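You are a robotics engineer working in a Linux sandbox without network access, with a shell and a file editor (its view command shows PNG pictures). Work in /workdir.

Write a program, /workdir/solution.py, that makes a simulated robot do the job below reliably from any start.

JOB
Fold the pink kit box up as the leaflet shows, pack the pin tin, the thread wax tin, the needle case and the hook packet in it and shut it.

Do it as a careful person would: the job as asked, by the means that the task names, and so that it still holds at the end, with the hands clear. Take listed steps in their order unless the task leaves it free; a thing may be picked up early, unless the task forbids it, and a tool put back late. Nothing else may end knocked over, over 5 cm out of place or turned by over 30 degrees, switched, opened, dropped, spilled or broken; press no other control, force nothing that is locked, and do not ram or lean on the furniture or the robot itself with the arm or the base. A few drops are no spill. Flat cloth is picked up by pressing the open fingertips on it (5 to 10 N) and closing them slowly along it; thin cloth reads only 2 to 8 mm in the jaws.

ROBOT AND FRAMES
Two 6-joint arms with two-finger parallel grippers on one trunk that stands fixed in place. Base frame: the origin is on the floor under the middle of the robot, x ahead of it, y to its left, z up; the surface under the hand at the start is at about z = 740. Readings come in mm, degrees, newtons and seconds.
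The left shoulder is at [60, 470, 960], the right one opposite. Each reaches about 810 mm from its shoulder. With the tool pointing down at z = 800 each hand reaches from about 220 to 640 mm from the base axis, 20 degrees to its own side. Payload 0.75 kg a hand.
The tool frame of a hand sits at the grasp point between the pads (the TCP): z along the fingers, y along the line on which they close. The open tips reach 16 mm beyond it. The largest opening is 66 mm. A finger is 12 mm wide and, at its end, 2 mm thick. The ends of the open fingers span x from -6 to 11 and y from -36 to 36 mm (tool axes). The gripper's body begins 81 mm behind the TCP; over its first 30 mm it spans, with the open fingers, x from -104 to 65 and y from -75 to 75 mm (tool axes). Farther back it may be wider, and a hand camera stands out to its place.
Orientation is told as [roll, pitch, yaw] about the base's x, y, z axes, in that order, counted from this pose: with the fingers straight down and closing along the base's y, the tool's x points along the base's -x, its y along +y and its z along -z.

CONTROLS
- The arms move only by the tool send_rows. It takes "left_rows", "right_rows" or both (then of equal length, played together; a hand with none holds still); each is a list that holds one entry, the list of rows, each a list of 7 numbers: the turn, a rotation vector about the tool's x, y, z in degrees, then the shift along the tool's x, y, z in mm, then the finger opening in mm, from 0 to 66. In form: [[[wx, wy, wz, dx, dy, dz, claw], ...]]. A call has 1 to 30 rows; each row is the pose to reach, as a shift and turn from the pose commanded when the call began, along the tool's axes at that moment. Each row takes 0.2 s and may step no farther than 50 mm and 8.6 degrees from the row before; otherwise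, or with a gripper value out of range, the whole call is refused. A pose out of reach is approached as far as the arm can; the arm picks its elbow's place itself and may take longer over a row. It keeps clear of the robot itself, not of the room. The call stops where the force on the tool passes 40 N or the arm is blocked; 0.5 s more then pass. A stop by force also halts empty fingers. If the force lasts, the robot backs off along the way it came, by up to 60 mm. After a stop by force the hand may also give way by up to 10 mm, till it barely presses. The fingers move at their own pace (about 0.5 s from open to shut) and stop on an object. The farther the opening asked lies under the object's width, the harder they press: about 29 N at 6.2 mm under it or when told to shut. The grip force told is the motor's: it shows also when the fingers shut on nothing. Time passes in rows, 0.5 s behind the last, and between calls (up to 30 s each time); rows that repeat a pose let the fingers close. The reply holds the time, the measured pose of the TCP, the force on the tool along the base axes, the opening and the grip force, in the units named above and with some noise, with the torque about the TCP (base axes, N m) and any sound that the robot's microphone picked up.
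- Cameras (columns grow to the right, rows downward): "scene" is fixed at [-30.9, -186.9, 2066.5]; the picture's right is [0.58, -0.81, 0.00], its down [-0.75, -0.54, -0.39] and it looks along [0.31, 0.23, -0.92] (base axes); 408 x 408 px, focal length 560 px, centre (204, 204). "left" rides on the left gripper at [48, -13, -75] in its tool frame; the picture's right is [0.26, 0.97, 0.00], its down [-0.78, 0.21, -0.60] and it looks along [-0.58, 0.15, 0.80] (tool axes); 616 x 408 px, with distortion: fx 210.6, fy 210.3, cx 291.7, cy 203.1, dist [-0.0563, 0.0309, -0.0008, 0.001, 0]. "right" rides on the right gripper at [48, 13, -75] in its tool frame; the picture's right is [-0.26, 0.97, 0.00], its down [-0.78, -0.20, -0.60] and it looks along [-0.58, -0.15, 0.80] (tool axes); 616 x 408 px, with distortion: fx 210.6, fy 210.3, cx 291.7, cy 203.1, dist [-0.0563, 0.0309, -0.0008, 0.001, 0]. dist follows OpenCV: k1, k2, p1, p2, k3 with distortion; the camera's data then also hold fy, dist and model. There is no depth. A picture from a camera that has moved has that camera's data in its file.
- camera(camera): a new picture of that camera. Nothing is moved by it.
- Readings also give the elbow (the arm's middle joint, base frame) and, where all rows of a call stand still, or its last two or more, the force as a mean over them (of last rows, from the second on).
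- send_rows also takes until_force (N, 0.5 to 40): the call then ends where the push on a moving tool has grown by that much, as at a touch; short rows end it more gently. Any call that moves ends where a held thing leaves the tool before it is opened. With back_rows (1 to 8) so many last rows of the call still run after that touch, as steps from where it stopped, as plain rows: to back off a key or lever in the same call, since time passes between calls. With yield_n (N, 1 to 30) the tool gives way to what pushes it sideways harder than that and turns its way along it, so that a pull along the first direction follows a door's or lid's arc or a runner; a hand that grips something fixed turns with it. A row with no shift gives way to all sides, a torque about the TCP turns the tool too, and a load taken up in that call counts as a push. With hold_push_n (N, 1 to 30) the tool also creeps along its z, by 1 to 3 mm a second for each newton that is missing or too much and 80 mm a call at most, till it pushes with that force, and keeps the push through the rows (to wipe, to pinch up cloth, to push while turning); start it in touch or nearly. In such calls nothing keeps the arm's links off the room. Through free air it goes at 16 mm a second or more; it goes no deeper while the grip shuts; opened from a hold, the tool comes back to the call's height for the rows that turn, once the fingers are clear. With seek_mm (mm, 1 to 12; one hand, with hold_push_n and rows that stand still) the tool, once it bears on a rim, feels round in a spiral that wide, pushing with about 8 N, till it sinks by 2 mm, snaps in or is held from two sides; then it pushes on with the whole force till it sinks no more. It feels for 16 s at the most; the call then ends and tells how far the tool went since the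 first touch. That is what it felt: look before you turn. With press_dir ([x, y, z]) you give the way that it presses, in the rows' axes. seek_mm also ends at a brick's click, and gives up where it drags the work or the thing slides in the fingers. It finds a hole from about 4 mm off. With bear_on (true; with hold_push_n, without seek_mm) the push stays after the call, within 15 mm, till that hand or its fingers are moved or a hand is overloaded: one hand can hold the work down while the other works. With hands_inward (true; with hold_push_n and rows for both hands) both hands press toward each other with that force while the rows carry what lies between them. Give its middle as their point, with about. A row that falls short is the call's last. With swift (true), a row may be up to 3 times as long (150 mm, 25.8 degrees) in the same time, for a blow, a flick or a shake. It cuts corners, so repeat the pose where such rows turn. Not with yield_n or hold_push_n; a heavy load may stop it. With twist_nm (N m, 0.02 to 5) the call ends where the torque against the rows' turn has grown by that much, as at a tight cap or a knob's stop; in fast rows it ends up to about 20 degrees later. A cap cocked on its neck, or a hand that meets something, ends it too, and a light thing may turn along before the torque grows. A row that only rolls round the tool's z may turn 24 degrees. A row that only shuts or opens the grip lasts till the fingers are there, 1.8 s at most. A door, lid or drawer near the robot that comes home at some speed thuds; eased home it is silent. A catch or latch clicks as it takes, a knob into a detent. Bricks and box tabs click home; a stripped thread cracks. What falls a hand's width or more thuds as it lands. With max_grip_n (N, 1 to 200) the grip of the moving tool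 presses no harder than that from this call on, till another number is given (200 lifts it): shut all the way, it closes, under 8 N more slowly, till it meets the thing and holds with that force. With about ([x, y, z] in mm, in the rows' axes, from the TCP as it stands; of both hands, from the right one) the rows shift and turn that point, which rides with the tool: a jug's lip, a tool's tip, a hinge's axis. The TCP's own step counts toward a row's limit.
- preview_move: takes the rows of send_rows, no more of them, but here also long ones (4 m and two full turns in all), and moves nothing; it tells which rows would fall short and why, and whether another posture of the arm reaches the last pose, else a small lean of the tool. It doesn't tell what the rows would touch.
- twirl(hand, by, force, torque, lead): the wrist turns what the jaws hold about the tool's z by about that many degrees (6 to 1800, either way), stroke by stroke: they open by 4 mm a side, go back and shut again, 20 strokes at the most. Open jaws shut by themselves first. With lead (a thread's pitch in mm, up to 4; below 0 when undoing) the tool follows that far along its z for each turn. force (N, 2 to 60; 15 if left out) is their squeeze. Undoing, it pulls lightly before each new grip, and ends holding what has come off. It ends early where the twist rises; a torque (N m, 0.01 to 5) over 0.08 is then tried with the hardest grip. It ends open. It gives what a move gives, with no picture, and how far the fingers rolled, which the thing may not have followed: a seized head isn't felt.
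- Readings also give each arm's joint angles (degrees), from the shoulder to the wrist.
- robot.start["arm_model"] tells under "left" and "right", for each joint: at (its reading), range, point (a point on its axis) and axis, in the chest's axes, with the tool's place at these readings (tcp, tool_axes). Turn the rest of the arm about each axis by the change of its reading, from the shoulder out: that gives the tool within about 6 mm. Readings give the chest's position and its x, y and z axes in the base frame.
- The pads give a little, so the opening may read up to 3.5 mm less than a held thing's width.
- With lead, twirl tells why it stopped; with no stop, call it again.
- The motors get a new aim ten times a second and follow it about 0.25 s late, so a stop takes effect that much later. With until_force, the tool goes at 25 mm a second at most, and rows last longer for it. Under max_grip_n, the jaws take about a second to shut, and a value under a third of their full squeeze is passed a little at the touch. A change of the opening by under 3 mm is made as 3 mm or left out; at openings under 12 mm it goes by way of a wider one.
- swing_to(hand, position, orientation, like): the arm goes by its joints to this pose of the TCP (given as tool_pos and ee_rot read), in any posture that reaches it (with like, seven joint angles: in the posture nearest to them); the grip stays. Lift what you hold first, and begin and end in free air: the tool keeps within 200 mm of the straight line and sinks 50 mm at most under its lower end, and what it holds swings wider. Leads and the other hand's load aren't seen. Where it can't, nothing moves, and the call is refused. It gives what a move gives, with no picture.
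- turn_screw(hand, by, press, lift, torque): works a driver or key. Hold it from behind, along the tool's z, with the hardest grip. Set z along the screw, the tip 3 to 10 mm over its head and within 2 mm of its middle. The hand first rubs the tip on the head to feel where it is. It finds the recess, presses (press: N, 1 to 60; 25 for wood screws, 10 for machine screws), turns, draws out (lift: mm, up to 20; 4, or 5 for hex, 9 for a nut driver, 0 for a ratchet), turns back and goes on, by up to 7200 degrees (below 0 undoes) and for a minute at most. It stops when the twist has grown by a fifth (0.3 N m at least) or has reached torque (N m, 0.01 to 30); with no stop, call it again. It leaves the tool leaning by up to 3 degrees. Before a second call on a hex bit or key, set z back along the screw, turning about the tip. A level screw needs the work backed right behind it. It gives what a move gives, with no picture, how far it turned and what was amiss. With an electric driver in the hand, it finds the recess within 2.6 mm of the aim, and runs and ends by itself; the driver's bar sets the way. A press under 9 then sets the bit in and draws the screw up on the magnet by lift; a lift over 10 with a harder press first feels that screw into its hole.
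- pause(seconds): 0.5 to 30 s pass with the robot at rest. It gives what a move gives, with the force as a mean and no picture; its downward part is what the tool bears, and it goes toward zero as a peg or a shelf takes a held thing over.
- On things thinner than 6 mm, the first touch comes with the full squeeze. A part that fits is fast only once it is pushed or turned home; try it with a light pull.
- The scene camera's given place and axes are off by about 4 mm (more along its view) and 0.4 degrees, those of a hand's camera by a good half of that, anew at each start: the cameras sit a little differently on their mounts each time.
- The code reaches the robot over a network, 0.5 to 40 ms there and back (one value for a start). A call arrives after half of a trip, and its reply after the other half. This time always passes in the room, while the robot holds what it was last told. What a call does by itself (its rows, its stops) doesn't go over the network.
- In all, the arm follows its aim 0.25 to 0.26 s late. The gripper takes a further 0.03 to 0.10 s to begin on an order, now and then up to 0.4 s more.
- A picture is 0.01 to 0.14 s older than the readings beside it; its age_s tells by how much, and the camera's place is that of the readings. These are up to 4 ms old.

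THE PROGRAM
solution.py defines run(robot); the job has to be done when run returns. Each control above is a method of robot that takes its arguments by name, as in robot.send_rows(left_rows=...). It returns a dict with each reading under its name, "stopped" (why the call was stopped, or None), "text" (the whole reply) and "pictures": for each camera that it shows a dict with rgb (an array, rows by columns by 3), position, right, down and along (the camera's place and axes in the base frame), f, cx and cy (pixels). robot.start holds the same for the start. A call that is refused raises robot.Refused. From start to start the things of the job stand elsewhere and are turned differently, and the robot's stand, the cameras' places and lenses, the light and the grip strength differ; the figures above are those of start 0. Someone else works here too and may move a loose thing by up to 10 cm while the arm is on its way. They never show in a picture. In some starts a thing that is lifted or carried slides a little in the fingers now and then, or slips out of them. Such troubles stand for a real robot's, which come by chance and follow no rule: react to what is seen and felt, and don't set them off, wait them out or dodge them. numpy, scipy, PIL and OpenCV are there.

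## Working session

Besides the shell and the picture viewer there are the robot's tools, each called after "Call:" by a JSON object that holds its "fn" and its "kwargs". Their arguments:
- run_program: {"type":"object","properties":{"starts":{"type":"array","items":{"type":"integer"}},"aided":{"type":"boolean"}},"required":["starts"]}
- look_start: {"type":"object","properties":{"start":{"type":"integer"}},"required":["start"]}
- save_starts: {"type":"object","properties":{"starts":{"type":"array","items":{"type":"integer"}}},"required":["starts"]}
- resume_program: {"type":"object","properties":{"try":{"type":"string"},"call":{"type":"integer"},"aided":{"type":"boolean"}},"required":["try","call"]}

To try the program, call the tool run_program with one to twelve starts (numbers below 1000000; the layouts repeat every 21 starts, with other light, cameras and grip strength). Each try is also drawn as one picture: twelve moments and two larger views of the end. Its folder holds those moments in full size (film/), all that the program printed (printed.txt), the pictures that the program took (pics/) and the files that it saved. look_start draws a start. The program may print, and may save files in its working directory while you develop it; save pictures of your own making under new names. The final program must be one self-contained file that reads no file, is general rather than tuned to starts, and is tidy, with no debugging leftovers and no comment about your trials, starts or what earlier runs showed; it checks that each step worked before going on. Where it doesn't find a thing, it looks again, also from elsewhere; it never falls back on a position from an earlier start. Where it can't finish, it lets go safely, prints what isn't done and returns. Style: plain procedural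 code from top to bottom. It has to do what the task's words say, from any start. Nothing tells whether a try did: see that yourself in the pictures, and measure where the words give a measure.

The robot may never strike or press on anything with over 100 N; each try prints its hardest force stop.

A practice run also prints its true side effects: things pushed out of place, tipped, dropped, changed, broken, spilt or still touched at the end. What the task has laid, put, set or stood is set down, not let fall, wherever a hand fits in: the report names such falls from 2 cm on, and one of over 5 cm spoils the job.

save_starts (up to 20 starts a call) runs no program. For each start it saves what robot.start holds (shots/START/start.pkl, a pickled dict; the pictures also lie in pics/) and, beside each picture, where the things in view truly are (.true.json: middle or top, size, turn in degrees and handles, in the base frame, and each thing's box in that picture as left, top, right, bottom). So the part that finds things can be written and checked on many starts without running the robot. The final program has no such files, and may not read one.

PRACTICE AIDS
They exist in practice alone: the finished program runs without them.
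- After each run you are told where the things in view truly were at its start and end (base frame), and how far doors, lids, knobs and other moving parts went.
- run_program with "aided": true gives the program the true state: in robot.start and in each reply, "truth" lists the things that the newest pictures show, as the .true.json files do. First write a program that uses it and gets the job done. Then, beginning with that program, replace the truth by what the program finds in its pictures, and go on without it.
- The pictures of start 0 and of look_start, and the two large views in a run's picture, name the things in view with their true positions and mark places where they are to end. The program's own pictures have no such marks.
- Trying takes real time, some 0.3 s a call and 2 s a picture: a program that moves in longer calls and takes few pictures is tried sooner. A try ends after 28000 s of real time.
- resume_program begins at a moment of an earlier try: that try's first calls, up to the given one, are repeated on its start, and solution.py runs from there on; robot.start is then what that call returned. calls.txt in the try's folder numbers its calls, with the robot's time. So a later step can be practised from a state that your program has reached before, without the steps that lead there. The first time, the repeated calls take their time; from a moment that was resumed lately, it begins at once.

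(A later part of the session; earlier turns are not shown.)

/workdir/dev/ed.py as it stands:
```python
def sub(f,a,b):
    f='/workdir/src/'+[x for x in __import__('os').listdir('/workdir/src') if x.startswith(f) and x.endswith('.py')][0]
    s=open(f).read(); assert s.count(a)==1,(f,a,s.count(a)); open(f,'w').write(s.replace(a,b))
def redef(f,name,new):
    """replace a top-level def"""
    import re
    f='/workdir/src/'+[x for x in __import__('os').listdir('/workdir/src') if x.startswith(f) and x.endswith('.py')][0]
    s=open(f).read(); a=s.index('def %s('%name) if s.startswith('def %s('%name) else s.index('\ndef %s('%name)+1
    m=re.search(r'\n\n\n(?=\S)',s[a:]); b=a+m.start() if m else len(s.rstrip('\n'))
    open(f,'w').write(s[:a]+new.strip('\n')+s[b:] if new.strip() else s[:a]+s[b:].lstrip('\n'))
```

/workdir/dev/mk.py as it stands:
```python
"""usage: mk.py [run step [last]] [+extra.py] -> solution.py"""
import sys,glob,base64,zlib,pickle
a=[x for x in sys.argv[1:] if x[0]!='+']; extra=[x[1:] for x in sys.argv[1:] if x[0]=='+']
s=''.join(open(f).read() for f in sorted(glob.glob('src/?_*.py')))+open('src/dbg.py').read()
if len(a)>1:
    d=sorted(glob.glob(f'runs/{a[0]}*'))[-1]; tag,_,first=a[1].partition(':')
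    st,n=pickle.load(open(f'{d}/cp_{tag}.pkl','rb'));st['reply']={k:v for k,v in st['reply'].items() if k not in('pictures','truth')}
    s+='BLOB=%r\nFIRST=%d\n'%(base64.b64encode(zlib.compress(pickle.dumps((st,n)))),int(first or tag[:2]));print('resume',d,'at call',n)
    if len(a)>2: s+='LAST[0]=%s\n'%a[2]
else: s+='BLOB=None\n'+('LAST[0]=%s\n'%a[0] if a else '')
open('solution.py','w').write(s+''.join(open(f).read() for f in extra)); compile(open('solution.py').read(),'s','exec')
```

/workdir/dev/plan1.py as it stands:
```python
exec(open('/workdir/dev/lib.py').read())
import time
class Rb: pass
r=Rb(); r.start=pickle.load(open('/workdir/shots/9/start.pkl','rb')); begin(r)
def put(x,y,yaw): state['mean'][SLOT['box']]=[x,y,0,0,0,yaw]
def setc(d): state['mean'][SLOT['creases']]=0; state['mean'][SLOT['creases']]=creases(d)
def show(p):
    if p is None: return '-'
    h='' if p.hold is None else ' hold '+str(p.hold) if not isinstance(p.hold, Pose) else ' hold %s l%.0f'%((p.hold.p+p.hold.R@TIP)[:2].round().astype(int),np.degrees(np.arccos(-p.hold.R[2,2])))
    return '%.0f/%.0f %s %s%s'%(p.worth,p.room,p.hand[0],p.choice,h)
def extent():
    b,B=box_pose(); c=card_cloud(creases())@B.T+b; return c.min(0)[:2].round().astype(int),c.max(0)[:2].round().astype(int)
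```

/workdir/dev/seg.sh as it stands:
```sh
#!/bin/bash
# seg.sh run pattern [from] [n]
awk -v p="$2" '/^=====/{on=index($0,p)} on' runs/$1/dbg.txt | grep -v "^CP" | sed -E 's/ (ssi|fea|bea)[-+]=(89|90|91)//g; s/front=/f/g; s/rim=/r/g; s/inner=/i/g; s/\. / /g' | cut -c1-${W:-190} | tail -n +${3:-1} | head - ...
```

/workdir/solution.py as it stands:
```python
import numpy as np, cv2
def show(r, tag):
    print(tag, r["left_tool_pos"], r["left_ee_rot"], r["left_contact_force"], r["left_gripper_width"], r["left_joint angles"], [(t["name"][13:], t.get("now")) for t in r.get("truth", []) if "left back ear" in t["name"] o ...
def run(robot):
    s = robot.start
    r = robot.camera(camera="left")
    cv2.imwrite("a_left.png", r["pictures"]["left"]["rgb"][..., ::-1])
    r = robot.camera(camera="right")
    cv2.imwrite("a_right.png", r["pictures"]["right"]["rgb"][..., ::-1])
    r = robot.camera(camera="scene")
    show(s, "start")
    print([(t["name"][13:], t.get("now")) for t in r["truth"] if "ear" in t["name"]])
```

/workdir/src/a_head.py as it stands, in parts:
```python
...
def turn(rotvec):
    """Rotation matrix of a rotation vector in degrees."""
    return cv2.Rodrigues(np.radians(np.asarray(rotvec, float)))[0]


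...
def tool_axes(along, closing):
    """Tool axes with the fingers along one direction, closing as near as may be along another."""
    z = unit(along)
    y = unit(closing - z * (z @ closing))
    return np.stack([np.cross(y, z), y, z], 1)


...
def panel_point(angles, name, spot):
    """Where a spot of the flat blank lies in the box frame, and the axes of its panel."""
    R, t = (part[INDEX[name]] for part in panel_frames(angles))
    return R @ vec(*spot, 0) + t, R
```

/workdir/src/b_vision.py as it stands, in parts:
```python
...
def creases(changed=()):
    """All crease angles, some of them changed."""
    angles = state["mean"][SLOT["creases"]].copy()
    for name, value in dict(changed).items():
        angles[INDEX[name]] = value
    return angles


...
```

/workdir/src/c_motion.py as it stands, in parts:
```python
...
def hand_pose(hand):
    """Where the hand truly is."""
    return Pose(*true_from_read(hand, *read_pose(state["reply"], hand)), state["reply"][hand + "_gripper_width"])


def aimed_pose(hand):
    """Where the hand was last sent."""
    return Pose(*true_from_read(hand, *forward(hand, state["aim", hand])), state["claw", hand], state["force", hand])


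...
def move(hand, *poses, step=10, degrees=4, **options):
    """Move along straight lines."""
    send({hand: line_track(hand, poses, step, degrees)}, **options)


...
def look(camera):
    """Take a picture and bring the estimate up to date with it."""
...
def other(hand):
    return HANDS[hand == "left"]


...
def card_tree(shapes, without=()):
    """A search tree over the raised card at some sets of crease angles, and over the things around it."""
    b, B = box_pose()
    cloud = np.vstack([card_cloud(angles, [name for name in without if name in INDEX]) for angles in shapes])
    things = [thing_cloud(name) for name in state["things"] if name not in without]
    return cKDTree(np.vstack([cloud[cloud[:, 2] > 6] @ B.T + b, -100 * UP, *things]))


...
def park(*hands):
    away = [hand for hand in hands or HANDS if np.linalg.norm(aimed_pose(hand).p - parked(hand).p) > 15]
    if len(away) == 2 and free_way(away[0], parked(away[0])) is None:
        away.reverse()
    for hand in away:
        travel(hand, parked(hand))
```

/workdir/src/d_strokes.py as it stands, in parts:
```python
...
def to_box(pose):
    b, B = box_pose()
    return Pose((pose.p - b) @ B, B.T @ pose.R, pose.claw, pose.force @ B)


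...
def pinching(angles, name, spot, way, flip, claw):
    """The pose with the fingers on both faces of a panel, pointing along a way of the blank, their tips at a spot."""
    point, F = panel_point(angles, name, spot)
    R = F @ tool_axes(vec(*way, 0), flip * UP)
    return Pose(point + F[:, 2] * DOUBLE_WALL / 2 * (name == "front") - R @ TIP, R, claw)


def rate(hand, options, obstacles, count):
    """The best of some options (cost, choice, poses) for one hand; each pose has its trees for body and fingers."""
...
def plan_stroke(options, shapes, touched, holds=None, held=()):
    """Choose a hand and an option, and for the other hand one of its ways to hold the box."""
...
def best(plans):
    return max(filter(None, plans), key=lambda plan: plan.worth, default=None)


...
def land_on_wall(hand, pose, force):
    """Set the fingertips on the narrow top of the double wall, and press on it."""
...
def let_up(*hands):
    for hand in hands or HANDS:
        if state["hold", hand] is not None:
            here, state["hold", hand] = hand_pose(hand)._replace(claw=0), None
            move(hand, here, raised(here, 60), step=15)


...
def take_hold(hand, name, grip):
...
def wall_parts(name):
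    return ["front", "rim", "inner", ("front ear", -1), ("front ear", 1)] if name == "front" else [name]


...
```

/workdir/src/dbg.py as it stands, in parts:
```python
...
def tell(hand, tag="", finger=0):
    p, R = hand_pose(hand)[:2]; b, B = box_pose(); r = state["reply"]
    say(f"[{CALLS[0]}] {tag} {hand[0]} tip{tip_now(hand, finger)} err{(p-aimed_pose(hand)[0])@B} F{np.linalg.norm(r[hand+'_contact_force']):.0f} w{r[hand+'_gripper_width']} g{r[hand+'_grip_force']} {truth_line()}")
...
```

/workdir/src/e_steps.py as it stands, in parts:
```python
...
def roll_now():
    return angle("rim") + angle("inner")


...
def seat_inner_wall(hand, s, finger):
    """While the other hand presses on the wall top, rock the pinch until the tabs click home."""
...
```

Call:
{"fn": "resume_program", "kwargs": {"try": "064_start10", "call": 291, "aided": true}}

```text
start 10: the program ran to its end; ended at 552 s after 3 calls; force stops 0; side effects: kitbox front is still touched; kitbox inner is still touched; picture: runs/066_start10/film.png
truly, at the start (base frame, mm): pink kit box middle [377.0, -125.0, 741.0], turned -6.0 degrees; pin tin middle [533.0, 330.0, 757.0], turned -84.0 degrees; pink kit box inside top [377.0, -123.0, 743.0], turned -6.0 degrees; thread wax tin middle [542.0, 251.0, 757.0], turned -84.0 degrees; needle case middle [463.0, 282.0, 757.0], turned -80.0 degrees; hook packet middle [391.0, 274.0, 757.0], turned -89.0 degrees; pink kit box left back ear middle [266.0, -18.0, 741.0], turned to 0.0 degrees (shut 90.0, open 0.0); pink kit box left lid wing middle [286.0, 75.0, 741.0], turned to 0.0 degrees (shut 90.0, open 0.0); pink kit box back wall middle [386.0, -29.0, 741.0], turned to -0.0 degrees (shut 90.0, open 0.0); pink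 kit box left side middle [257.0, -113.0, 741.0], turned to 0.0 degrees (shut 90.0, open 0.0); pink kit box lid middle [395.0, 61.0, 741.0], turned to 0.0 degrees (shut 90.0, open 0.0); pink kit box lid flap middle [404.0, 146.0, 741.0], turned to 0.0 degrees (shut 90.0, open 0.0); pink kit box left front ear middle [247.0, -210.0, 741.0], turned to -0.0 degrees (shut 90.0, open 0.0); pink kit box right back ear middle [506.0, -42.0, 741.0], turned to 0.0 degrees (shut 90.0, open 0.0); pink kit box front wall middle [367.0, -220.0, 741.0], turned to -0.0 degrees (shut 90.0, open 0.0); pink kit box right lid wing middle [505.0, 53.0, 741.0], turned to 0.0 degrees (shut 90.0, open 0.0)
truly, at the end (base frame, mm): pink kit box middle [378.0, -130.0, 742.0], turned -21.0 degrees; pin tin middle [533.0, 330.0, 757.0], turned -84.0 degrees; pink kit box inside top [379.0, -128.0, 743.0], turned -21.0 degrees; thread wax tin middle [542.0, 251.0, 757.0], turned -84.0 degrees; needle case middle [463.0, 282.0, 757.0], turned -80.0 degrees; hook packet middle [391.0, 274.0, 757.0], turned -89.0 degrees; pink kit box left back ear middle [339.0, -40.0, 765.0], turned to 88.1 degrees (shut 90.0, open 0.0); pink kit box left side middle [289.0, -95.0, 766.0], turned to 91.2 degrees (shut 90.0, open 0.0); pink kit box inner wall middle [355.0, -191.0, 770.0], turned to 122.7 degrees (shut 90.0, open 0.0); pink kit box wall top middle [354.0, -193.0, 791.0], turned to 56.1 degrees (shut 90.0, open 0.0); pink kit box front wall middle [352.0, -196.0, 766.0], turned to 90.6 degrees (shut 90.0, open 0.0); pink kit box right side middle [468.0, -165.0, 766.0], turned to 90.7 degrees (shut 90.0, open 0.0); pink kit box back wall middle [413.0, -41.0, 741.0], turned to -0.0 degrees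 (shut 90.0, open 0.0); pink kit box right back ear middle [470.0, -88.0, 765.0], turned to 81.2 degrees (shut 90.0, open 0.0); pink kit box left lid wing middle [345.0, 86.0, 742.0], turned to 0.2 degrees (shut 90.0, open 0.0); pink kit box lid middle [446.0, 44.0, 741.0], turned to 0.0 degrees (shut 90.0, open 0.0)
truly, parts that move: pink kit box left back ear turns from 90 (shut) to 0 (open) degrees: 0 at the start, -18.4 to 152.5 on the way, 88.1 at the end; pink kit box left lid wing turns from 90 (shut) to 0 (open) degrees: 0 at the start, 0 to 0.2 on the way, 0.2 at the end; pink kit box back wall turns from 90 (shut) to 0 (open) degrees: -0 at the start, -1.3 to 1.8 on the way, -0 at the end; pink kit box left side turns from 90 (shut) to 0 (open) degrees: 0 at the start, 0 to 142.8 on the way, 91.2 at the end; pink kit box lid turns from 90 (shut) to 0 (open) degrees: 0 at the start, -0.1 to 1 on the way, 0 at the end; pink kit box lid flap turns from 90 (shut) to 0 (open) degrees: 0 at the start, 0 to 0.5 on the way, 0.5 at the end; pink kit box left front ear turns from 90 (shut) to 0 (open) degrees: -0 at the start, -18.4 to 142.2 on the way, 90 at the end; pink kit box right back ear turns from 90 (shut) to 0 (open) degrees: 0 at the start, -7.3 to 140.5 on the way, 81.2 at the end
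start [306.0, -50.6, 773.4] [0.0, 14.4, 65.3] [0.8, -2.4, 3.4] 29.9 [60.7, 52.5, 0.0, 62.9, 14.0, 56.8, 119.1] [('left back ear', 88.1), ('left side', 91.2)] None
[('left back ear', 88.1), ('right back ear', 81.2)]
```

View /workdir/runs/066_start10/a_left.png

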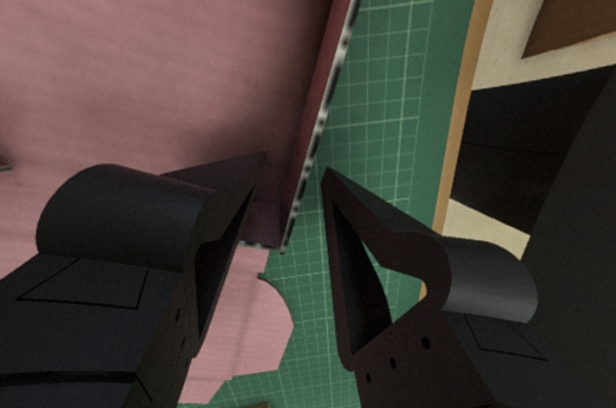

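```bash
cd /workdir; W=175 dev/seg.sh 064_start12 "click" 1 48; grep "^DONE" runs/064_start12/dbg.txt | sed -n '8p' | cut -c1-250
```

```text
===== click the inner wall down 0
PLAN 21/16 r (1, 1) hold ((-122, 35), array([1 , -0.3]), -1)
[252] look left 0.99/288 EST [383.2 -125.8 -20.3] f36 r10 i51 ssi-=82 fea-=82 bea-=88 ssi+=80 fea+=83 bea+=82 TRUE (379,-128,2,-20) f34 r10 i53 ssi-=80 fea-=82 bea-=88 bea+=82
[256] look left 0.94/111 EST [383.3 -125.6 -20.3] f36 r10 i51 fea-=82 bea-=88 ssi+=80 fea+=83 bea+=82 TRUE (377,-129,1,-21) f34 r10 i53 fea-=85 bea-=88 bea+=82
[258] look right 0.99/297 EST [383.3 -126.3 -20.4] f35 r7 i56 fea-=83 bea-=88 ssi+=81 fea+=83 bea+=82 TRUE (377,-129,1,-21) f34 r10 i53 fea-=85 bea-=88 ssi+=79 fea+=82
[260] key 1 r tip[51.1 -117.1 56.5] err[0.2 -1.6 -0.9] F13 w66.0 g0.0 (377,-129,1,-21) f37 r10 i53 fea-=86 bea-=88 ssi+=79 fea+=82
[261] key 2 r tip[52.8 -87.4 66.7] err[1.3 -4.3 -4.3] F15 w66.0 g0.1 (377,-129,1,-21) f58 r11 i63 fea-=88 bea-=88 ssi+=79 fea+=82
[262] key 3 r tip[53 -62.1 59.2] err[1.3 -3.7 -5.3] F16 w66.0 g0.2 (377,-129,1,-20) f77 r15 i79 bea-=88 ssi+=78 fea+=86 bea+=82
[264] key 4 r tip[52.8 -55.3 58.7] err[1.1 -2 -2.9] F16 w52.1 g0.2 (377,-129,1,-20) f79 r16 i80 bea-=88 bea+=82
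[265] key 5 r tip[53.2 -45.4 50.8] err[1.6 -2.4 -2.3] F16 w48.8 g0.0 (377,-129,1,-20) f90 r18 i91 bea-=88 bea+=82
[267] key 6 r tip[51.6 -45.7 40.9] err[-0.2 0.5 -1.7] F16 w46.2 g0.8 (377,-129,1,-20) f87 r20 i113 bea-=88 ssi+=92 bea+=82
[268] key 7 r tip[50.6 -48.9 35.7] err[-1 5.1 1.3] F17 w46.5 g1.0 (377,-130,1,-21) f87 r19 i123 bea-=88 ssi+=92 bea+=82
[269] key 8 r tip[50.3 -51.2 33.1] err[-1.6 2.9 -2.8] F13 w62.0 g0.4 (374,-132,1,-23) f87 r18 i124 bea-=88 bea+=82
[271] key 9 r tip[53.5 -53.9 33.3] err[1.1 0.4 -1.7] F13 w62.0 g0.6 (374,-132,1,-23) f88 r18 i125 bea-=88 bea+=82
[272] key 10 r tip[51.9 -56.3 31.9] err[-0 -1.1 -3.] F11 w35.3 g0.8 (373,-133,1,-23) f86 r17 i122 bea-=88 bea+=82
[273] stopped in row 3 (right hand): the held thing left the tool; the commanded pose is now the measured one
[274] key 11 r tip[51.8 -57.5 29.5] err[-0.1 -1.7 -4.3] F2 w25.1 g2.5 (374,-132,2,-23) f89 r17 i130 bea-=88 bea+=82
[277] shut r tip[53.2 -58.8 34.2] err[1.3 -2.6 -3.5] F11 w18.5 g21.7 (376,-130,6,-21,t3) f90 r22 i135 back=1 bea-=88 bea+=82
[278] upright r tip[51.3 -64.8 27.2] err[-0.7 -2.4 -2.8] F11 w12.2 g22.1 (375,-131,4,-22,t1) f91 r40 i129 ssi-=92 bea-=88 bea+=82
MISHAP the wall top did not close over the ears
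===== click the inner wall down 1
drift left [1 2.4 2.1] False
find_box scene True floor [(185, 0.94)] 135 [376.8 -131.2 -19.8] f28 r4 i54 ssi-=82 fea-=83 bea-=88 ssi+=81 fea+=83 bea+=82 TRUE (374,-131,2,-20) f52 r26 i79 ssi-=82 fea-=82 s
PLAN 25/25 r (('side', 1), ((124, 0), array([-1., 0.]), -1))
[292] look right 0.96/89 EST [375.5 -138.6 -19.6] f82 r13 i63 ssi-=82 fea-=83 bea-=88 ssi+=81 fea+=83 bea+=82 TRUE (374,-131,2,-20) f52 r26 i79 ssi-=82 fea-=82 bea-=88 ssi+=81
[298] look right 1.00/81 EST [385 -124.5 -19.] f80 r14 i63 ssi-=82 fea-=83 bea-=88 ssi+=82 fea+=83 bea+=82 TRUE (383,-117,2,-19) f52 r26 i79 ssi-=82 fea-=82 bea-=88 ssi+=81 fe
PLAN 21/16 r (1, 1) hold ((-122, 35), array([1 , -0.3]), -1)
[301] look left 0.99/262 EST [389.2 -113.6 -19.3] f78 r15 i64 ssi-=84 fea-=83 ssi+=82 fea+=83 bea+=83 TRUE (383,-117,2,-19) f52 r26 i79 ssi-=82 fea-=82 bea-=88 bea+=82
[305] look left 0.95/108 EST [389.7 -114.2 -19.] f78 r15 i64 fea-=83 ssi+=82 fea+=83 bea+=83 TRUE (383,-118,2,-19) f52 r26 i79 fea-=87 bea-=88 ssi+=81 bea+=82
[307] look right 0.97/284 EST [388.3 -115.4 -19.3] f2 r15 i64 fea-=83 ssi+=82 fea+=83 bea+=83 TRUE (383,-118,1,-19) f52 r26 i79 bea-=88 ssi+=81 fea+=82 bea+=82
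[309] key 1 r tip[52.6 -133.9 25.3] err[0.7 -1.3 -2.4] F13 w64.0 g0.1 (383,-118,1,-19) f52 r26 i79 bea-=88 ssi+=81 fea+=82 bea+=82
[310] key 2 r tip[52.4 -79.9 62.4] err[0 -1.8 -4.8] F15 w64.0 g0.1 (383,-119,1,-19) f52 r26 i79 bea-=88 ssi+=81 fea+=82 bea+=82
[311] key 3 r tip[53.6 -60.1 58.7] err[1.2 -2.2 -5.4] F16 w64.4 g0.0 (383,-119,1,-19) f60 r26 i81 bea-=88 ssi+=81 fea+=85 bea+=82
[313] key 4 r tip[52.1 -54.9 57.4] err[0.4 -1.7 -4.2] F16 w52.1 g0.3 (383,-119,1,-20) f61 r27 i84 bea-=88 ssi+=92 bea+=82
[314] key 5 r tip[52.8 -46 49.] err[1.4 -2.9 -4.4] F16 w49.2 g0.6 (383,-119,1,-20) f63 r30 i92 bea-=88 fea+=94 bea+=82
[316] key 6 r tip[52.5 -45.7 48.3] err[1 0.6 5.7] F16 w46.9 g1.1 (383,-119,1,-19) f63 r30 i92 fea+=97 bea+=82
[317] key 7 r tip[52.6 -45.2 47.5] err[0.7 8.7 13.3] F32 w46.5 g0.3 (383,-119,1,-19) f65 r25 i96 fea+=100 bea+=82
[318] key 8 r tip[54.9 -45.5 48.1] err[2 8.3 12.9] F19 w60.7 g0.1 (383,-119,1,-20) f65 r25 i96 fea+=99 bea+=82
[320] key 9 r tip[58.5 -47.6 48.2] err[5.7 6.9 13.1] F16 w61.1 g1.4 (383,-119,1,-20) r26 i96 fea+=97 bea+=82
[321] key 10 r tip[61.9 -51.3 47.8] err[9.8 2.1 11.8] F12 w38.9 g7.2 (383,-119,1,-20) r20 i102 ssi+=92 fea+=99 bea+=82
[322] key 11 r tip[62.3 -50.8 47.3] err[10.2 -0.7 10.5] F31 w37.3 g18.9 (383,-118,1,-19) r14 i108 ssi+=92 fea+=99 bea+=82
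[325] shut r tip[62 -50.3 47.] err[9.8 -2.8 5.1] F9 w37.3 g18.7 (383,-118,2,-19) r13 i108 ssi-=92 ssi+=92 fea+=100 bea+=82
[326] upright r tip[61.4 -45.5 44.7] err[8.9 3 14.2] F31 w38.6 g21.6 (383,-118,1,-19) r8 i113 ssi-=92 ssi+=92 fea+=101 bea+=82
MISHAP the wall top did not close over the ears
===== click the inner wall down 2
find_box scene True floor [(149, 0.89)] 111 [391.3 -114.9 -18.1] f7 r18 i66 ssi-=80 fea-=83 ssi+=84 fea+=83 bea+=83 TRUE (385,-115,2,-19) r23 i79 ssi-=82 fea-=82 ssi+=81 fea+=
PLAN 21/20 r (1, 1) hold ((-122, 35), array([1 , -0.3]), -1)
[340] look left 0.99/278 EST [390.5 -111.9 -18.7] f7 r17 i66 ssi-=83 fea-=83 ssi+=82 fea+=83 bea+=83 TRUE (385,-115,2,-19) f52 r23 i79 ssi-=82 fea-=82 bea-=88 bea+=82
DONE bend the wall top over EST [384. -126.8 -20.6] front=36 rim=10 inner=51 ssi-=82 fea-=82 bea-=88 ssi+=80 fea+=83 bea+=82 TRUE (379,-128,2,-20) front=34 rim=10 inner=53 ssi-=80 fea-=82 bea-=88 ssi+=79 fea+=82 bea+=82
```

```bash
cd /workdir; for d in runs/060_start*; do echo -n "$d: "; grep -E "^DONE (click|fold the back wall|set the tray|shut)" $d/dbg.txt | sed -E 's/.*TRUE//' | grep -oE "rim=[0-9]+" | tr '\n' ' '; echo; done
for d in runs/060_start* runs/064_start*; do echo "$d: $(grep -B1 -A1 'heard: click' $d/dbg.txt | sed -E 's/ tip.*front=/ f/; s/ (ssi|fea|bea|wwi).*//' | tr '\n' '|' | cut -c1-200)"; done
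cat > dev/x_reseat.py <<'E'
def plan_firming():
    options = []
    for x, flip in product((52, -52), (-1, 1)):
        pose = pinching(creases(), "front", (x, -94), (0, 1), flip, 20)
        options.append((0, ((x, -94), (0, 1), flip), [pose]))
    return plan_stroke(options, [creases()], wall_parts("front"))
def firm_front(plan):
    park(other(plan.hand))
    take_hold(plan.hand, "front", plan.choice)
    tell(plan.hand, "held")
    state["clicks"] = 0
    finger = 1 if to_box(hand_pose(plan.hand)).R[1, 1] > 0 else -1
    seat_inner_wall(plan.hand, int(np.sign(plan.choice[0][0])), finger)
    state["clicks"] = 2
    state["pressed"].add("front")
    look(plan.hand)
E
python3 dev/mk.py 064_start15 14 15 +dev/x_reseat.py
```

```text
runs/060_start0: rim=80 rim=74 rim=74 rim=74 
runs/060_start1: rim=83 
runs/060_start2: rim=86 rim=78 rim=78 rim=78 
runs/060_start3: rim=79 rim=72 rim=72 rim=72 
runs/060_start5: rim=89 rim=82 rim=82 rim=82 
runs/060_start6: rim=86 rim=79 rim=79 rim=79 
runs/060_start7: rim=85 rim=79 rim=79 rim=79 
runs/060_start0: [294] lean -12 r f90 rim=75 inner=105|[295] heard: click, click|[295] lean -18 r f90 rim=80 inner=100|
runs/060_start1: [242] lean -12 r f90 rim=79 inner=102|[243] heard: click, click|[243] lean -18 r f91 rim=80 inner=100|
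runs/060_start2: [303] lean -12 l f90 rim=79 inner=102|[304] heard: click, click|[304] lean -18 l f90 rim=80 inner=100|
runs/060_start3: [287] pressed l f90 rim=77 inner=104|[289] heard: click, click|[289] upright r f90 rim=80 inner=101|
runs/060_start5: [309] lean -6 r f90 rim=79 inner=101|[310] heard: click, click|[310] lean -12 r f90 rim=81 inner=99|
runs/060_start6: [264] lean -6 l f90 rim=69 inner=111|[265] heard: click, click|[265] lean -12 l f91 rim=80 inner=101|
runs/060_start7: [253] lean -18 r f90 rim=76 inner=104|[254] heard: click, click|[254] lean -24 r f90 rim=80 inner=101|
runs/064_start10: [303] lean -12 r f90 rim=78 inner=102|[304] heard: click, click|[304] lean -18 r f90 rim=80 inner=101|
runs/064_start11: [310] lean -12 r f90 rim=79 inner=102|[311] heard: click, click|[311] lean -18 r f90 rim=81 inner=100|
runs/064_start12: 
runs/064_start13: [267] lean -12 r f90 rim=79 inner=102|[268] heard: click, click|[268] lean -18 r f90 rim=80 inner=100|
runs/064_start14: [318] lean -6 l f90 rim=73 inner=108|[319] heard: click, click|[319] lean -12 l f90 rim=80 inner=101|
runs/064_start15: [311] lean -12 r f90 rim=71 inner=109|[312] heard: click, click|[312] lean -18 r f90 rim=80 inner=100|
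resume runs/064_start15 at call 438
```

Call:
{"fn": "resume_program", "kwargs": {"try": "064_start15", "call": 438, "aided": true}}

```text
start 15: the program ran to its end; ended at 981 s after 61 calls; force stops 0; side effects: none; picture: runs/067_start15/film.png
truly, at the start (base frame, mm): pink kit box middle [354.0, -61.0, 741.0], turned 23.0 degrees; pin tin middle [535.0, 327.0, 757.0], turned -89.0 degrees; pink kit box inside top [354.0, -59.0, 743.0], turned 23.0 degrees; thread wax tin middle [536.0, 247.0, 757.0], turned -89.0 degrees; needle case middle [461.0, 286.0, 757.0], turned -85.0 degrees; hook packet middle [388.0, 285.0, 757.0], turned -94.0 degrees; pink kit box back wall middle [317.0, 27.0, 741.0], turned to -0.0 degrees (shut 90.0, open 0.0); pink kit box right side middle [465.0, -13.0, 741.0], turned to 0.0 degrees (shut 90.0, open 0.0); pink kit box right back ear middle [428.0, 74.0, 741.0], turned to 0.0 degrees (shut 90.0, open 0.0); pink kit box front wall middle [392.0, -149.0, 741.0], turned to -0.0 degrees (shut 90.0, open 0.0); pink kit box left side middle [243.0, -108.0, 741.0], turned to 0.0 degrees (shut 90.0, open 0.0); pink kit box left back ear middle [206.0, -20.0, 741.0], turned to 0.0 degrees (shut 90.0, open 0.0); pink kit box wall top middle [402.0, -174.0, 741.0], turned to -0.0 degrees (shut 90.0, open 0.0); pink kit box lid middle [281.0, 111.0, 741.0], turned to -0.0 degrees (shut 90.0, open 0.0); pink kit box right front ear middle [503.0, -103.0, 741.0], turned to -0.0 degrees (shut 90.0, open 0.0); pink kit box inner wall middle [413.0, -199.0, 741.0], turned to -0.0 degrees (shut 90.0, open 0.0)
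truly, at the end (base frame, mm): pink kit box middle [368.0, 75.0, 786.0], turned -133.0 degrees; pin tin middle [539.0, 329.0, 757.0], turned -89.0 degrees; pink kit box inside top [370.0, 73.0, 786.0], turned -133.0 degrees; thread wax tin middle [540.0, 250.0, 757.0], turned -89.0 degrees; needle case middle [464.0, 288.0, 757.0], turned -85.0 degrees; hook packet middle [391.0, 288.0, 757.0], turned -94.0 degrees; pink kit box wall top middle [331.0, 110.0, 880.0], turned to 42.9 degrees (shut 90.0, open 0.0); pink kit box front wall middle [328.0, 112.0, 854.0], turned to 55.2 degrees (shut 90.0, open 0.0); pink kit box inner wall middle [347.0, 94.0, 870.0], turned to 74.3 degrees (shut 90.0, open 0.0); notions board middle [470.0, 289.0, 744.0], turned -89.0 degrees; pink kit box left side middle [446.0, 135.0, 805.0], turned to 87.0 degrees (shut 90.0, open 0.0); pink kit box right front ear middle [292.0, 52.0, 849.0], turned to 85.5 degrees (shut 90.0, open 0.0); pink kit box right lid wing middle [432.0, -111.0, 760.0], turned to 92.6 degrees (shut 90.0, open 0.0); pink kit box right side middle [312.0, -7.0, 805.0], turned to 87.0 degrees (shut 90.0, open 0.0); pink kit box left back ear middle [468.0, 78.0, 763.0], turned to 87.5 degrees (shut 90.0, open 0.0); pink kit box right back ear middle [371.0, -25.0, 762.0], turned to 86.5 degrees (shut 90.0, open 0.0)
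truly, parts that move: pink kit box back wall turns from 90 (shut) to 0 (open) degrees: -0 at the start, -1.9 to 90.8 on the way, 38.6 at the end; pink kit box right side turns from 90 (shut) to 0 (open) degrees: 0 at the start, 0 to 138.4 on the way, 87 at the end; pink kit box right back ear turns from 90 (shut) to 0 (open) degrees: 0 at the start, -8 to 150.9 on the way, 86.5 at the end; pink kit box front wall turns from 90 (shut) to 0 (open) degrees: -0 at the start, -0.1 to 90.7 on the way, 55.2 at the end; pink kit box left side turns from 90 (shut) to 0 (open) degrees: 0 at the start, 0 to 141.3 on the way, 87 at the end; pink kit box left back ear turns from 90 (shut) to 0 (open) degrees: 0 at the start, -14.1 to 152.2 on the way, 87.5 at the end; pink kit box wall top turns from 90 (shut) to 0 (open) degrees: -0 at the start, -0 to 81.3 on the way, 42.9 at the end; pink kit box lid turns from 90 (shut) to 0 (open) degrees: -0 at the start, -0.6 to 1.8 on the way, -0.6 at the end
STOP the box does not look as expected
```

```bash
cd /workdir; cut -c1-190 runs/067_start15/dbg.txt | head -50
```

```text
===== press the inner wall home 0
CP 14 call 438 t=872
PLAN 25/25 l (('side', -1), ((-112, -25), array([1., 0.]), -1))
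[440] look left 0.97/167 EST [298. -20.2 -90.8] front=89 rim=86 inner=94 TRUE (299,-20,1,-91) front=90 rim=74 inner=105
[446] look left 0.95/226 EST [369.4 34.1 -120.2] front=89 rim=86 inner=94 TRUE (370,33,1,-121) front=90 rim=74 inner=105
PLAN 25/25 l ((52, -94), (0, 1), -1)
[448] look left 0.99/252 EST [369.1 34.4 -120.3] front=89 rim=86 inner=94 TRUE (370,33,1,-121) front=90 rim=74 inner=105
[450] held l tip[51. -71.2 22.4] err[-0.8 -1.8 -1.1] F7 w8.4 g23.4 (369,34,2,-121) front=90 rim=74 inner=106
MISHAP the hands have no room
===== press the inner wall home 1
CP 14_1 call 451 t=896
find_box scene True floor [(505, 0.98)] 290 [368.7 33.3 -120.7] front=89 rim=86 inner=94 TRUE (369,33,1,-121) front=90 rim=73 inner=106
PLAN 25/25 l ((52, -94), (0, 1), -1)
[458] look left 0.98/256 EST [368.2 34.6 -120.4] front=89 rim=86 inner=94 TRUE (369,33,1,-121) front=90 rim=73 inner=106
[460] held l tip[51. -70.6 21.4] err[-0.7 -1.6 -2.2] F7 w8.4 g24.3 (369,34,2,-121) front=90 rim=73 inner=108
MISHAP the hands have no room
===== press the inner wall home 2
CP 14_2 call 461 t=913
find_box scene True floor [(541, 0.99)] 305 [368.2 33.8 -120.7] front=89 rim=86 inner=94 TRUE (369,34,1,-121) front=90 rim=72 inner=107
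PLAN 25/25 l ((52, -94), (0, 1), -1)
[468] look left 0.99/259 EST [367.7 34.7 -120.5] front=89 rim=86 inner=94 TRUE (369,34,1,-121) front=90 rim=72 inner=107
[470] held l tip[50.3 -70.4 19.5] err[-1.4 -1.3 -3.9] F9 w8.4 g23.9 (369,34,2,-121) front=90 rim=72 inner=108
MISHAP the hands have no room
===== press the inner wall home 3
CP 14_3 call 471 t=931
find_box scene True floor [(506, 1.0)] 287 [368.4 33.6 -120.8] front=89 rim=86 inner=94 TRUE (369,34,1,-121) front=90 rim=70 inner=108
PLAN 25/25 l ((52, -94), (0, 1), -1)
[478] look left 0.99/256 EST [367.7 35. -120.5] front=88 rim=86 inner=94 TRUE (369,34,1,-121) front=90 rim=70 inner=108
[480] held l tip[50.7 -71. 20.9] err[-1. -2. -2.8] F9 w8.4 g24.2 (368,34,2,-121) front=90 rim=70 inner=110
MISHAP the hands have no room
===== press the inner wall home 4
CP 14_4 call 481 t=947
find_box scene False floor [(258, 0.42)] 380 [367.7 35. -120.5] front=88 rim=86 inner=94 TRUE (368,75,46,-133,t38) front=55 rim=43 inner=74
find_box left False floor [(45, 1.0)] 25 [367.7 35. -120.5] front=88 rim=86 inner=94 TRUE (368,75,46,-133,t38) front=55 rim=43 inner=74
find_box right False floor [(111, 0.57)] 209 [367.7 35. -120.5] front=88 rim=86 inner=94 TRUE (368,75,46,-133,t38) front=55 rim=43 inner=74
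find_box left True floor [(240, 0.79)] 315 [424. 38.4 -132.3] front=89 rim=86 inner=94 TRUE (368,75,46,-133,t38) front=55 rim=43 inner=74
PLAN 25/25 r (('side', 1), ((124, 0), array([-1., 0.]), -1))
MISHAP the box does not look as expected
STOP the box does not look as expected
```

```bash
cd /workdir; for s in 0 5 3; do echo "## $s"; W=150 dev/seg.sh 060_start$s "click" 20 22 | grep -v "key\|look"; done; W=170 dev/seg.sh 064_start15 "back wall" 1 16
```

```text
## 0
drift left [1 3 -2.] False
PLAN 11/24 l [-40 -70] l46
[283] landed l tip[-38.5 -67.9 49.7] err[0.1 1.8 -3.2] F10 w0.0 g22.8 (382,-128,5,-19,t2) f91 r58 i121 ssi-=92
[285] lean -6 r tip[56.2 -69.3 23.1] err[-0.6 -1.2 -3.7] F13 w8.9 g27.3 (382,-129,2,-20) f90 r60 i119 ssi-=92
[286] lean -12 r tip[56.2 -69.4 22.1] err[-0.7 -1.1 -4.] F16 w10.9 g29.2 (382,-129,1,-20) f90 r63 i117 ssi-=92
[287] lean -18 r tip[56.2 -69.2 21.7] err[-0.5 -0.8 -3.7] F18 w13.2 g29.5 (382,-129,1,-20) f90 r64 i116 ssi-=92
[288] lean -24 r tip[56.2 -69.1 21.2] err[-0.6 -1 -3.4] F21 w15.8 g28.9 (382,-129,1,-20) f90 r64 i116 ssi-=92
[289] pressed l tip[-39.2 -65.2 45.7] err[-0.2 0.8 -0.2] F25 w0.0 g22.5 (382,-129,1,-20) f90 r64 i115 ssi-=92
[291] upright r tip[56.8 -68.6 24.9] err[-0.1 -1.8 -2.7] F12 w8.9 g6.7 (381,-129,1,-20) f90 r66 i114 ssi-=92
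[293] lean -6 r tip[56.7 -69.5 24.6] err[-0.2 -1.4 -2.3] F15 w8.9 g28.9 (382,-129,1,-20) f90 r69 i111 ssi-=92
[294] lean -12 r tip[56.5 -69.3 23.6] err[-0.3 -1.1 -2.5] F14 w10.9 g29.2 (382,-129,1,-20) f90 r75 i105 ssi-=92
[295] heard: click, click
[295] lean -18 r tip[56.5 -69.2 22.1] err[-0.4 -0.9 -3.2] F19 w13.5 g29.1 (381,-129,1,-20) f90 r80 i100 ssi-=92
[296] lean -24 r tip[56.4 -69.2 21.1] err[-0.4 -1.1 -3.4] F19 w16.2 g28.8 (381,-129,1,-20) f90 r81 i100 ssi-=92
[297] pressed l tip[-39.5 -63.5 41.8] err[0.1 0.2 -0.2] F31 w0.0 g22.5 (381,-129,1,-20) f90 r81 i99 ssi-=92
[299] stopped in row 12 (left hand): the force on the tool passed its limit at 60 N (the readings are from after the stop); the commanded pose is now 
MISHAP stopped in row 12 (left hand): the force on the tool passed its limit at 60 N (the readings are from after the stop); the commanded pose is now
===== click the inner wall down 1
drift left [-7.7 5.3 -27.1] False
find_box scene True floor [(503, 1.0), (503, 1.0)] 429 [383.9 -125.5 -19.6] f88 r58 i122 TRUE (381,-130,2,-19) f90 r80 i99
## 5
drift left [0.7 2.9 -1.] False
PLAN 9/22 l [-40 -70] l46
[299] landed l tip[-39.7 -70.9 52.7] err[-0.8 0.9 -3.1] F9 w0.0 g23.0 (385,-121,6,-20,t3) f91 r58 i121 back=1 ssi-=92
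[301] lean -6 r tip[55.9 -70.4 23.7] err[-0.7 -1 -3.8] F13 w9.0 g29.4 (384,-122,3,-21,t1) f90 r60 i119 ssi-=92
[302] lean -12 r tip[55.8 -70.2 22.3] err[-0.8 -0.7 -4.4] F15 w11.5 g28.9 (384,-122,3,-21,t1) f90 r63 i116 ssi-=92
[303] lean -18 r tip[55.8 -70.1 20.9] err[-0.8 -0.8 -5.] F17 w14.1 g29.5 (384,-122,2,-21) f90 r64 i116 ssi-=92
[304] lean -24 r tip[55.9 -69.7 20.3] err[-0.6 -0.5 -4.8] F20 w16.6 g28.6 (384,-122,1,-21) f90 r64 i116 ssi-=92
[305] pressed l tip[-40.2 -67.8 47.7] err[0.1 0.1 0.] F26 w0.0 g22.5 (384,-122,1,-21) f90 r64 i115 ssi-=92
[307] upright r tip[56.7 -68.9 24.1] err[0.1 -0.8 -4.2] F15 w9.0 g9.7 (384,-121,1,-21) f90 r71 i109 ssi-=92
[309] lean -6 r tip[56.2 -70.7 23.] err[-0.4 -1.5 -4.5] F13 w9.3 g28.7 (384,-123,1,-21) f90 r79 i101 ssi-=92
[310] heard: click, click
[310] lean -12 r tip[56 -70.7 22.3] err[-0.5 -1.2 -4.4] F16 w11.5 g29.0 (384,-122,1,-21) f90 r81 i99 ssi-=92
[311] lean -18 r tip[55.8 -70.6 21.9] err[-0.7 -1.2 -4.1] F16 w13.8 g29.1 (384,-122,1,-21) f90 r82 i98 ssi-=92
[312] lean -24 r tip[56 -70.6 20.9] err[-0.6 -1.2 -4.2] F20 w16.3 g29.3 (384,-122,1,-21) f90 r83 i98 ssi-=92
[313] pressed l tip[-40.6 -67 45.6] err[-0 0.1 0.] F27 w0.0 g22.2 (384,-122,1,-21) f90 r83 i97 ssi-=92
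[315] upright r tip[56.6 -69.9 24.8] err[-0.1 -1.8 -3.5] F14 w9.0 g10.2 (384,-122,1,-21) f90 r84 i96 ssi-=92
DONE click the inner wall down EST [382.5 -119.5 -21.1] f89 r82 i98 bea-=82 ssi+=92 bea+=81 TRUE (384,-122,2,-21) f89 r89 i90 ssi-=92 bea-=81 wwi-=1 b
## 3
drift left [1.3 3 -1.7] False
PLAN 9/21 l [-55 -70] l38
[273] landed l tip[-53.5 -68.3 53.] err[-1.4 0.8 -1.5] F12 w0.0 g19.2 (387,-130,7,-20,t3) f91 r59 i120 ssi-=92
[275] lean -6 r tip[58.8 -66 25.9] err[-0 -1 -1.1] F12 w9.1 g17.7 (387,-132,6,-21,t3) f90 r60 i119 back=1 ssi-=92
[276] lean -12 r tip[58.5 -66.4 24.3] err[-0.3 -1.2 -2.] F16 w11.2 g23.1 (387,-132,5,-21,t2) f90 r62 i118 ssi-=92
[277] lean -18 r tip[58.5 -66.2 23.2] err[-0.2 -1.2 -2.3] F17 w14.2 g23.4 (387,-132,4,-21,t2) f90 r62 i117 ssi-=92
[278] lean -24 r tip[58.4 -65.6 21.2] err[-0.3 -0.9 -3.4] F19 w16.9 g23.7 (386,-131,4,-21,t1) f90 r62 i117 ssi-=92
[279] pressed l tip[-52.8 -67.5 51.] err[0.1 0 -0.] F31 w0.0 g18.9 (386,-131,3,-21,t1) f90 r63 i117 ssi-=92
[281] upright r tip[59.5 -64.7 23.] err[0.7 -0.9 -4.8] F15 w8.8 g6.8 (386,-131,2,-21) f90 r63 i117 ssi-=92
[283] lean -6 r tip[59 -67 22.5] err[0.2 -1.9 -4.6] F13 w9.1 g23.7 (386,-132,2,-21) f90 r68 i112 ssi-=92
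[284] lean -12 r tip[58.8 -67.1 22.1] err[-0 -1.8 -4.2] F15 w11.2 g24.7 (386,-132,2,-21) f90 r75 i106 ssi-=92
[285] lean -18 r tip[58.5 -66.9 21.4] err[-0.2 -1.8 -4.1] F19 w14.0 g23.6 (386,-132,2,-21) f90 r76 i104 ssi-=92
[286] lean -24 r tip[58.3 -66.3 20.] err[-0.4 -1.3 -4.7] F18 w16.4 g24.0 (386,-131,1,-21) f90 r76 i104 ssi-=92
[287] pressed l tip[-52.5 -66.5 48.5] err[-0.1 0.1 0.] F29 w0.0 g19.4 (386,-131,2,-21) f90 r77 i104 ssi-=92
[289] heard: click, click
[289] upright r tip[59.4 -65.2 24.1] err[0.6 -1.4 -3.7] F14 w9.0 g7.7 (386,-131,2,-21) f90 r80 i101 ssi-=92
drift left [1.4 -0.2 2.1] False
DONE click the inner wall down EST [381.9 -127.4 -20.7] f89 r84 i96 bea-=81 ssi+=92 bea+=81 TRUE (386,-131,2,-21) f90 r79 i100 ssi-=92 bea-=80 wwi-=1 
===== fold the back wall up 0
PLAN 25/25 r (('side', -1), ((-112, 0), array([1., 0.]), -1))
[328] look right 0.96/730 EST [381.1 -120.6 -20.2] TRUE (382,-123,2,-21)
[334] look right 0.96/712 EST [359.8 -93.9 -36.5] TRUE (361,-96,2,-37)
PLAN 8/15 l ('front', ((-30, -88), array([0.5, 0.9]), 1))
[337] look left 0.99/713 EST [359 -93.2 -36.2] TRUE (361,-96,2,-37)
[340] tilt 50 l tip[-30.9 -6.2 108.9] err[-0.9 -0.5 -3.6] F13 w8.7 g23.7 (382,-67,57,-37,t43) back=35
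[341] tilt 62 l tip[-29.8 19.2 124.7] err[0.2 -1.2 -0.9] F7 w9.0 g24.1 (389,-58,67,-37,t55) back=48
[342] tilt 74 l tip[-30.1 47.7 121.6] err[-0.1 -1.2 -1.4] F8 w8.7 g24.0 (397,-47,70,-37,t68) back=66
[343] tilt 86 l tip[-29.9 77.3 114.6] err[0.1 -0.9 0.] F16 w8.7 g24.4 (406,-36,72,-37,t80) back=80
[344] tilt 99.0 l tip[-28.1 107.7 102.2] err[2 -2 4.8] F17 w9.0 g24.3 (417,-26,74,-37,t92) back=91 lid=2
[346] tilt 43.0 l tip[-29.9 -19 101.] err[0.1 0.6 -1.8] F12 w8.4 g24.5 (375,-77,50,-37,t41) back=42
[351] look scene 0.99/553 EST [363 -90.9 -36.8] back=41 lid=-1 TRUE (376,-77,48,-37,t41)
DONE fold the back wall up EST [363 -90.9 -36.8] f89 r86 i94 back=41 lid=-1 ssi-=92 ssi+=92 bea+=88 TRUE (376,-77,48,-37,t41) f90 r74 i105 ssi-=92 bea-=88 wwi-=1
```

```bash
cd /workdir; cat dev/search.py; cat dev/mock.py | head -70
```

```text
exec(open('/workdir/dev/plan1.py').read())
def say(*a): pass
TRUTH={}
def board(y=283,yaw=12):
    state["things"]={BOARD:(vec(455,y,740),yaw)}
    for n,(d,a) in {"pin tin":((68,40),0),"thread wax tin":((70,-40),0),"needle case":((-5,0),90),"hook packet":((-78,0),90)}.items():
        state["things"][n]=(vec(455,y,748)+rot_z(yaw)@vec(*d,0),yaw+a)
board()
def shape_before(right,k,lifted=(43,5,22)):
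    n=1 if right else -1; d={}
    seq=[{("side",n):82},{("side",-n):82},{("front ear",-n):82},{("front ear",n):82},{("back ear",n):82},{("back ear",-n):82},
      dict(zip(("front","rim","inner"),lifted)),{"front":37,"rim":8,"inner":52},{**ROLLED,"rim":85,"inner":95},{"back":38},{"flap":70},{("wing",-1):96},{("wing",1):96}]
    for e in seq[:k]: d.update(e)
    setc(d); state["base"]="back" if 10<=k<=13 else "floor"; state["clicks"]=2*(k>8)
OPT={}
def ev(a):
    right,k,pl=a; put(*pl); shape_before(right,k,**OPT); pl=vec(*pl)
    gap=clear_of_things(pl)[1]-pl[1]; rc=room_for_card(pl)
    if rc<2: return -9,gap,'x'
    p=job_steps(right)[k].plan()
    return (-9,gap,'-') if p is None else (max(-9,round(p.room if not OPT.get('w') else p.worth)),gap,p.hand[0])
def grid(right,ks,xs,ys,yaws):
    from multiprocessing import Pool
    L=[(right,k,p) for p in product(xs,ys,yaws) for k in ks]
    with Pool(2) as P: R=dict(zip([l[1:] for l in L],P.map(ev,L,1)))
    print("right" if right else "left",ks,"cols: yaw",yaws,"x",list(xs))
    cell=lambda p:"%3d%s%s"%(min(R[k,p][0] for k in ks),R[ks[0],p][2],"*" if R[ks[0],p][1]<0 else " ")
    for y in ys: print("%5d"%y,"|".join("".join(cell((x,y,a)) for x in xs) for a in yaws),flush=True)
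def usual():
    from multiprocessing import Pool
    L=[(r,k,job_steps(r)[k].place or job_steps(r)[k-1].place) for r in (False,True) for k in range(19)]
    with Pool(2) as P: R=P.map(ev,L,1)
    for r in (0,1): print(" ".join(f"{k}:{R[19*r+k][0]}{R[19*r+k][2]}{'*'*int(R[19*r+k][1]<0)}" for k in range(19)))
np.set_printoptions(legacy="1.25")
"""kinematic smoke test: mock.py start"""
import sys,os,pickle,inspect
os.makedirs('/tmp/mock',exist_ok=True); src=open('/workdir/solution.py').read(); os.chdir('/tmp/mock')
exec(compile(src,'solution.py','exec'))
N=int(sys.argv[1]); S=pickle.load(open(f'/workdir/shots/{N}/start.pkl','rb'))
class Mock:
    class Refused(Exception): pass
    def __init__(s): s.start=S; s.r={k:v for k,v in S.items() if k!='pictures'}; s.rows=0
    def send_rows(s,**k):
        r=dict(s.r); r['text']=''; r['stopped']=None; stack=[f.function for f in inspect.stack(0)]
        for h in HANDS:
            if h+'_rows' in k:
                rows=np.array(k[h+'_rows'][0]); assert len(rows)<=30
                full=np.vstack([np.zeros(7),rows]); assert np.linalg.norm(np.diff(full[:,3:6],axis=0),axis=1).max()<=50
                assert max(np.linalg.norm(rotvec(turn(a[:3]).T@turn(b[:3]))) for a,b in zip(full,full[1:]))<=8.6
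                p,R=read_pose(r,h); p,R=p+R@rows[-1,3:6],R@turn(rows[-1,:3])
                r[h+'_tool_pos']=p; r[h+'_ee_rot']=Rotation.from_matrix(R@np.diag([-1.,1,-1])).as_euler('xyz',degrees=True)
                w=rows[-1,6]
                if w<1 and 'pack' in stack: w=THINGS[[f for f in inspect.stack(0) if f.function=='pack'][0].frame.f_locals['name']].width-1
                elif w<1 and 'roll_top_over' in stack: w=8.5
                elif w<1 and 'take_hold' in stack: w=2.5
                r[h+'_gripper_width']=w; r[h+'_grip_force']=8
        r['time_s']+=0.5+0.2*len(rows)
        if 'seat_inner_wall' in stack: r['text']='heard: click'
        s.r=r; return r
    def swing_to(s,hand,position,orientation,like): s.r=dict(s.r,**{hand+'_tool_pos':position,hand+'_ee_rot':orientation}); return s.r
    def pause(s,seconds): s.r=dict(s.r,time_s=s.r['time_s']+seconds); return s.r
    def camera(s,camera): return dict(s.r,pictures=S['pictures'],text='')
def look(c):
    if 'drag_blank' in [f.function for f in inspect.stack(0)][:2]: box_is_near(inspect.stack(0)[1].frame.f_locals['goal'],3)
    return take_view(c)
_fb=find_box
def find_box(v,yaws): return _fb(v,yaws) if len(yaws)==60 else True
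def peek(*a): pass
def seek(*n):
    for c in ('scene','left'): _ft(make_view(c,S['pictures'][c],S),*n)
_ft=find_things
def find_things(v,*n):
    fr=inspect.stack(0)[1]
    if fr.function=='pack': b,B=box_pose(); state['things'][n[0]]=b+B@vec(*SPOTS[n[0]][:2],CARD),box_place()[2]+SPOTS[n[0]][2]
    return True
def seen_in_hand(*a): return 0
def run_():
    global get_bearings
    run(Mock())
run_()
print(''.join(l for l in open('dbg.txt') if 'PLAN' in l or 'MISHAP' in l or '====' in l) if len(sys.argv)>2 else '', CALLS, state['reply']['time_s'])
```

```bash
cd /workdir; cat > /tmp/e.py <<'E'
exec(open('/workdir/dev/ed.py').read())
redef('e_','plan_firming','''
def plan_firming():
    tree = card_tree([creases()])
    return best(plan for hand in HANDS for plan in rate(hand, ridge_presses(0, -20, 20), [(tree, FREE)], 1))
''')
redef('e_','firm_front','''
def firm_front(plan):
    """Press the inner wall right down in its slots, from where a pinch on the wall lifts it a little."""
    park(other(plan.hand))
    land_on_wall(plan.hand, plan.choice, -12 * UP)
    for press in (20, 24, 28):
        move(plan.hand, aimed_pose(plan.hand)._replace(force=-press * UP))
        tell(plan.hand, f"pressed {press}")
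    state["hold", plan.hand] = plan.choice
    state["pressed"].add("front")
    let_up()
''')
redef('e_','ridge_presses','''
def ridge_presses(*xs):
    """Ways to set shut fingertips across the ridge of the double wall, at some places along it."""
    ridge = panel_point(creases(), "rim", (0, -126.4))[0] * UP + vec(0, -69.5 if roll_now() < 160 else -68.5, 1)
    for x, across, along, flip in product(xs, (0, 10, 20, 30, 40, -10, -20), (0, 12, 24, 36), (-1, 1)):
        R = turn([-across, 0, 0]) @ turn([0, -np.sign(x) * along, 0]) @ tool_axes(-UP, vec(flip, 0, 0))
        pose = Pose(RIDGE + vec(x, 0, 0) - R @ TIP, R, 0)
        yield abs(across) / 3 + along / 12, pose, [pose._replace(force=-28 * UP)]
''')
E
grep -n "ridge_presses" src/*.py; python3 - <<'E'
exec(open('/workdir/dev/search.py').read())
import numpy as np
for s in (1,-1):
    print(s, (turn([0, s*24, 0]) @ -UP).round(2))
setc({**ROLLED}); print(panel_point(creases(),"rim",(0,-126.4))[0], panel_point(creases(),"rim",(0,-119.7))[0])
setc({**ROLLED,"rim":80,"inner":100}); print(panel_point(creases(),"rim",(0,-126.4))[0], panel_point(creases(),"rim",(0,-119.7))[0])
E
```

```text
src/e_steps.py:201:def ridge_presses(s):
src/e_steps.py:222:        press = plan_beside(other(plan.hand), ridge_presses(-s), from_box(squeezing(*plan.choice, 0)), [creases(ROLLED)])
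src/e_steps.py:272:    plan = chosen(plan_beside(presser, ridge_presses(-s), hand_pose(hand), [creases()]))
1 [-0.41  0.   -0.91]
-1 [ 0.41  0.   -0.91]
[  0.   -65.92  53.05] [  0.  -71.6  49.5]
[  0.   -65.    50.66] [  0.  -71.6  49.5]
```

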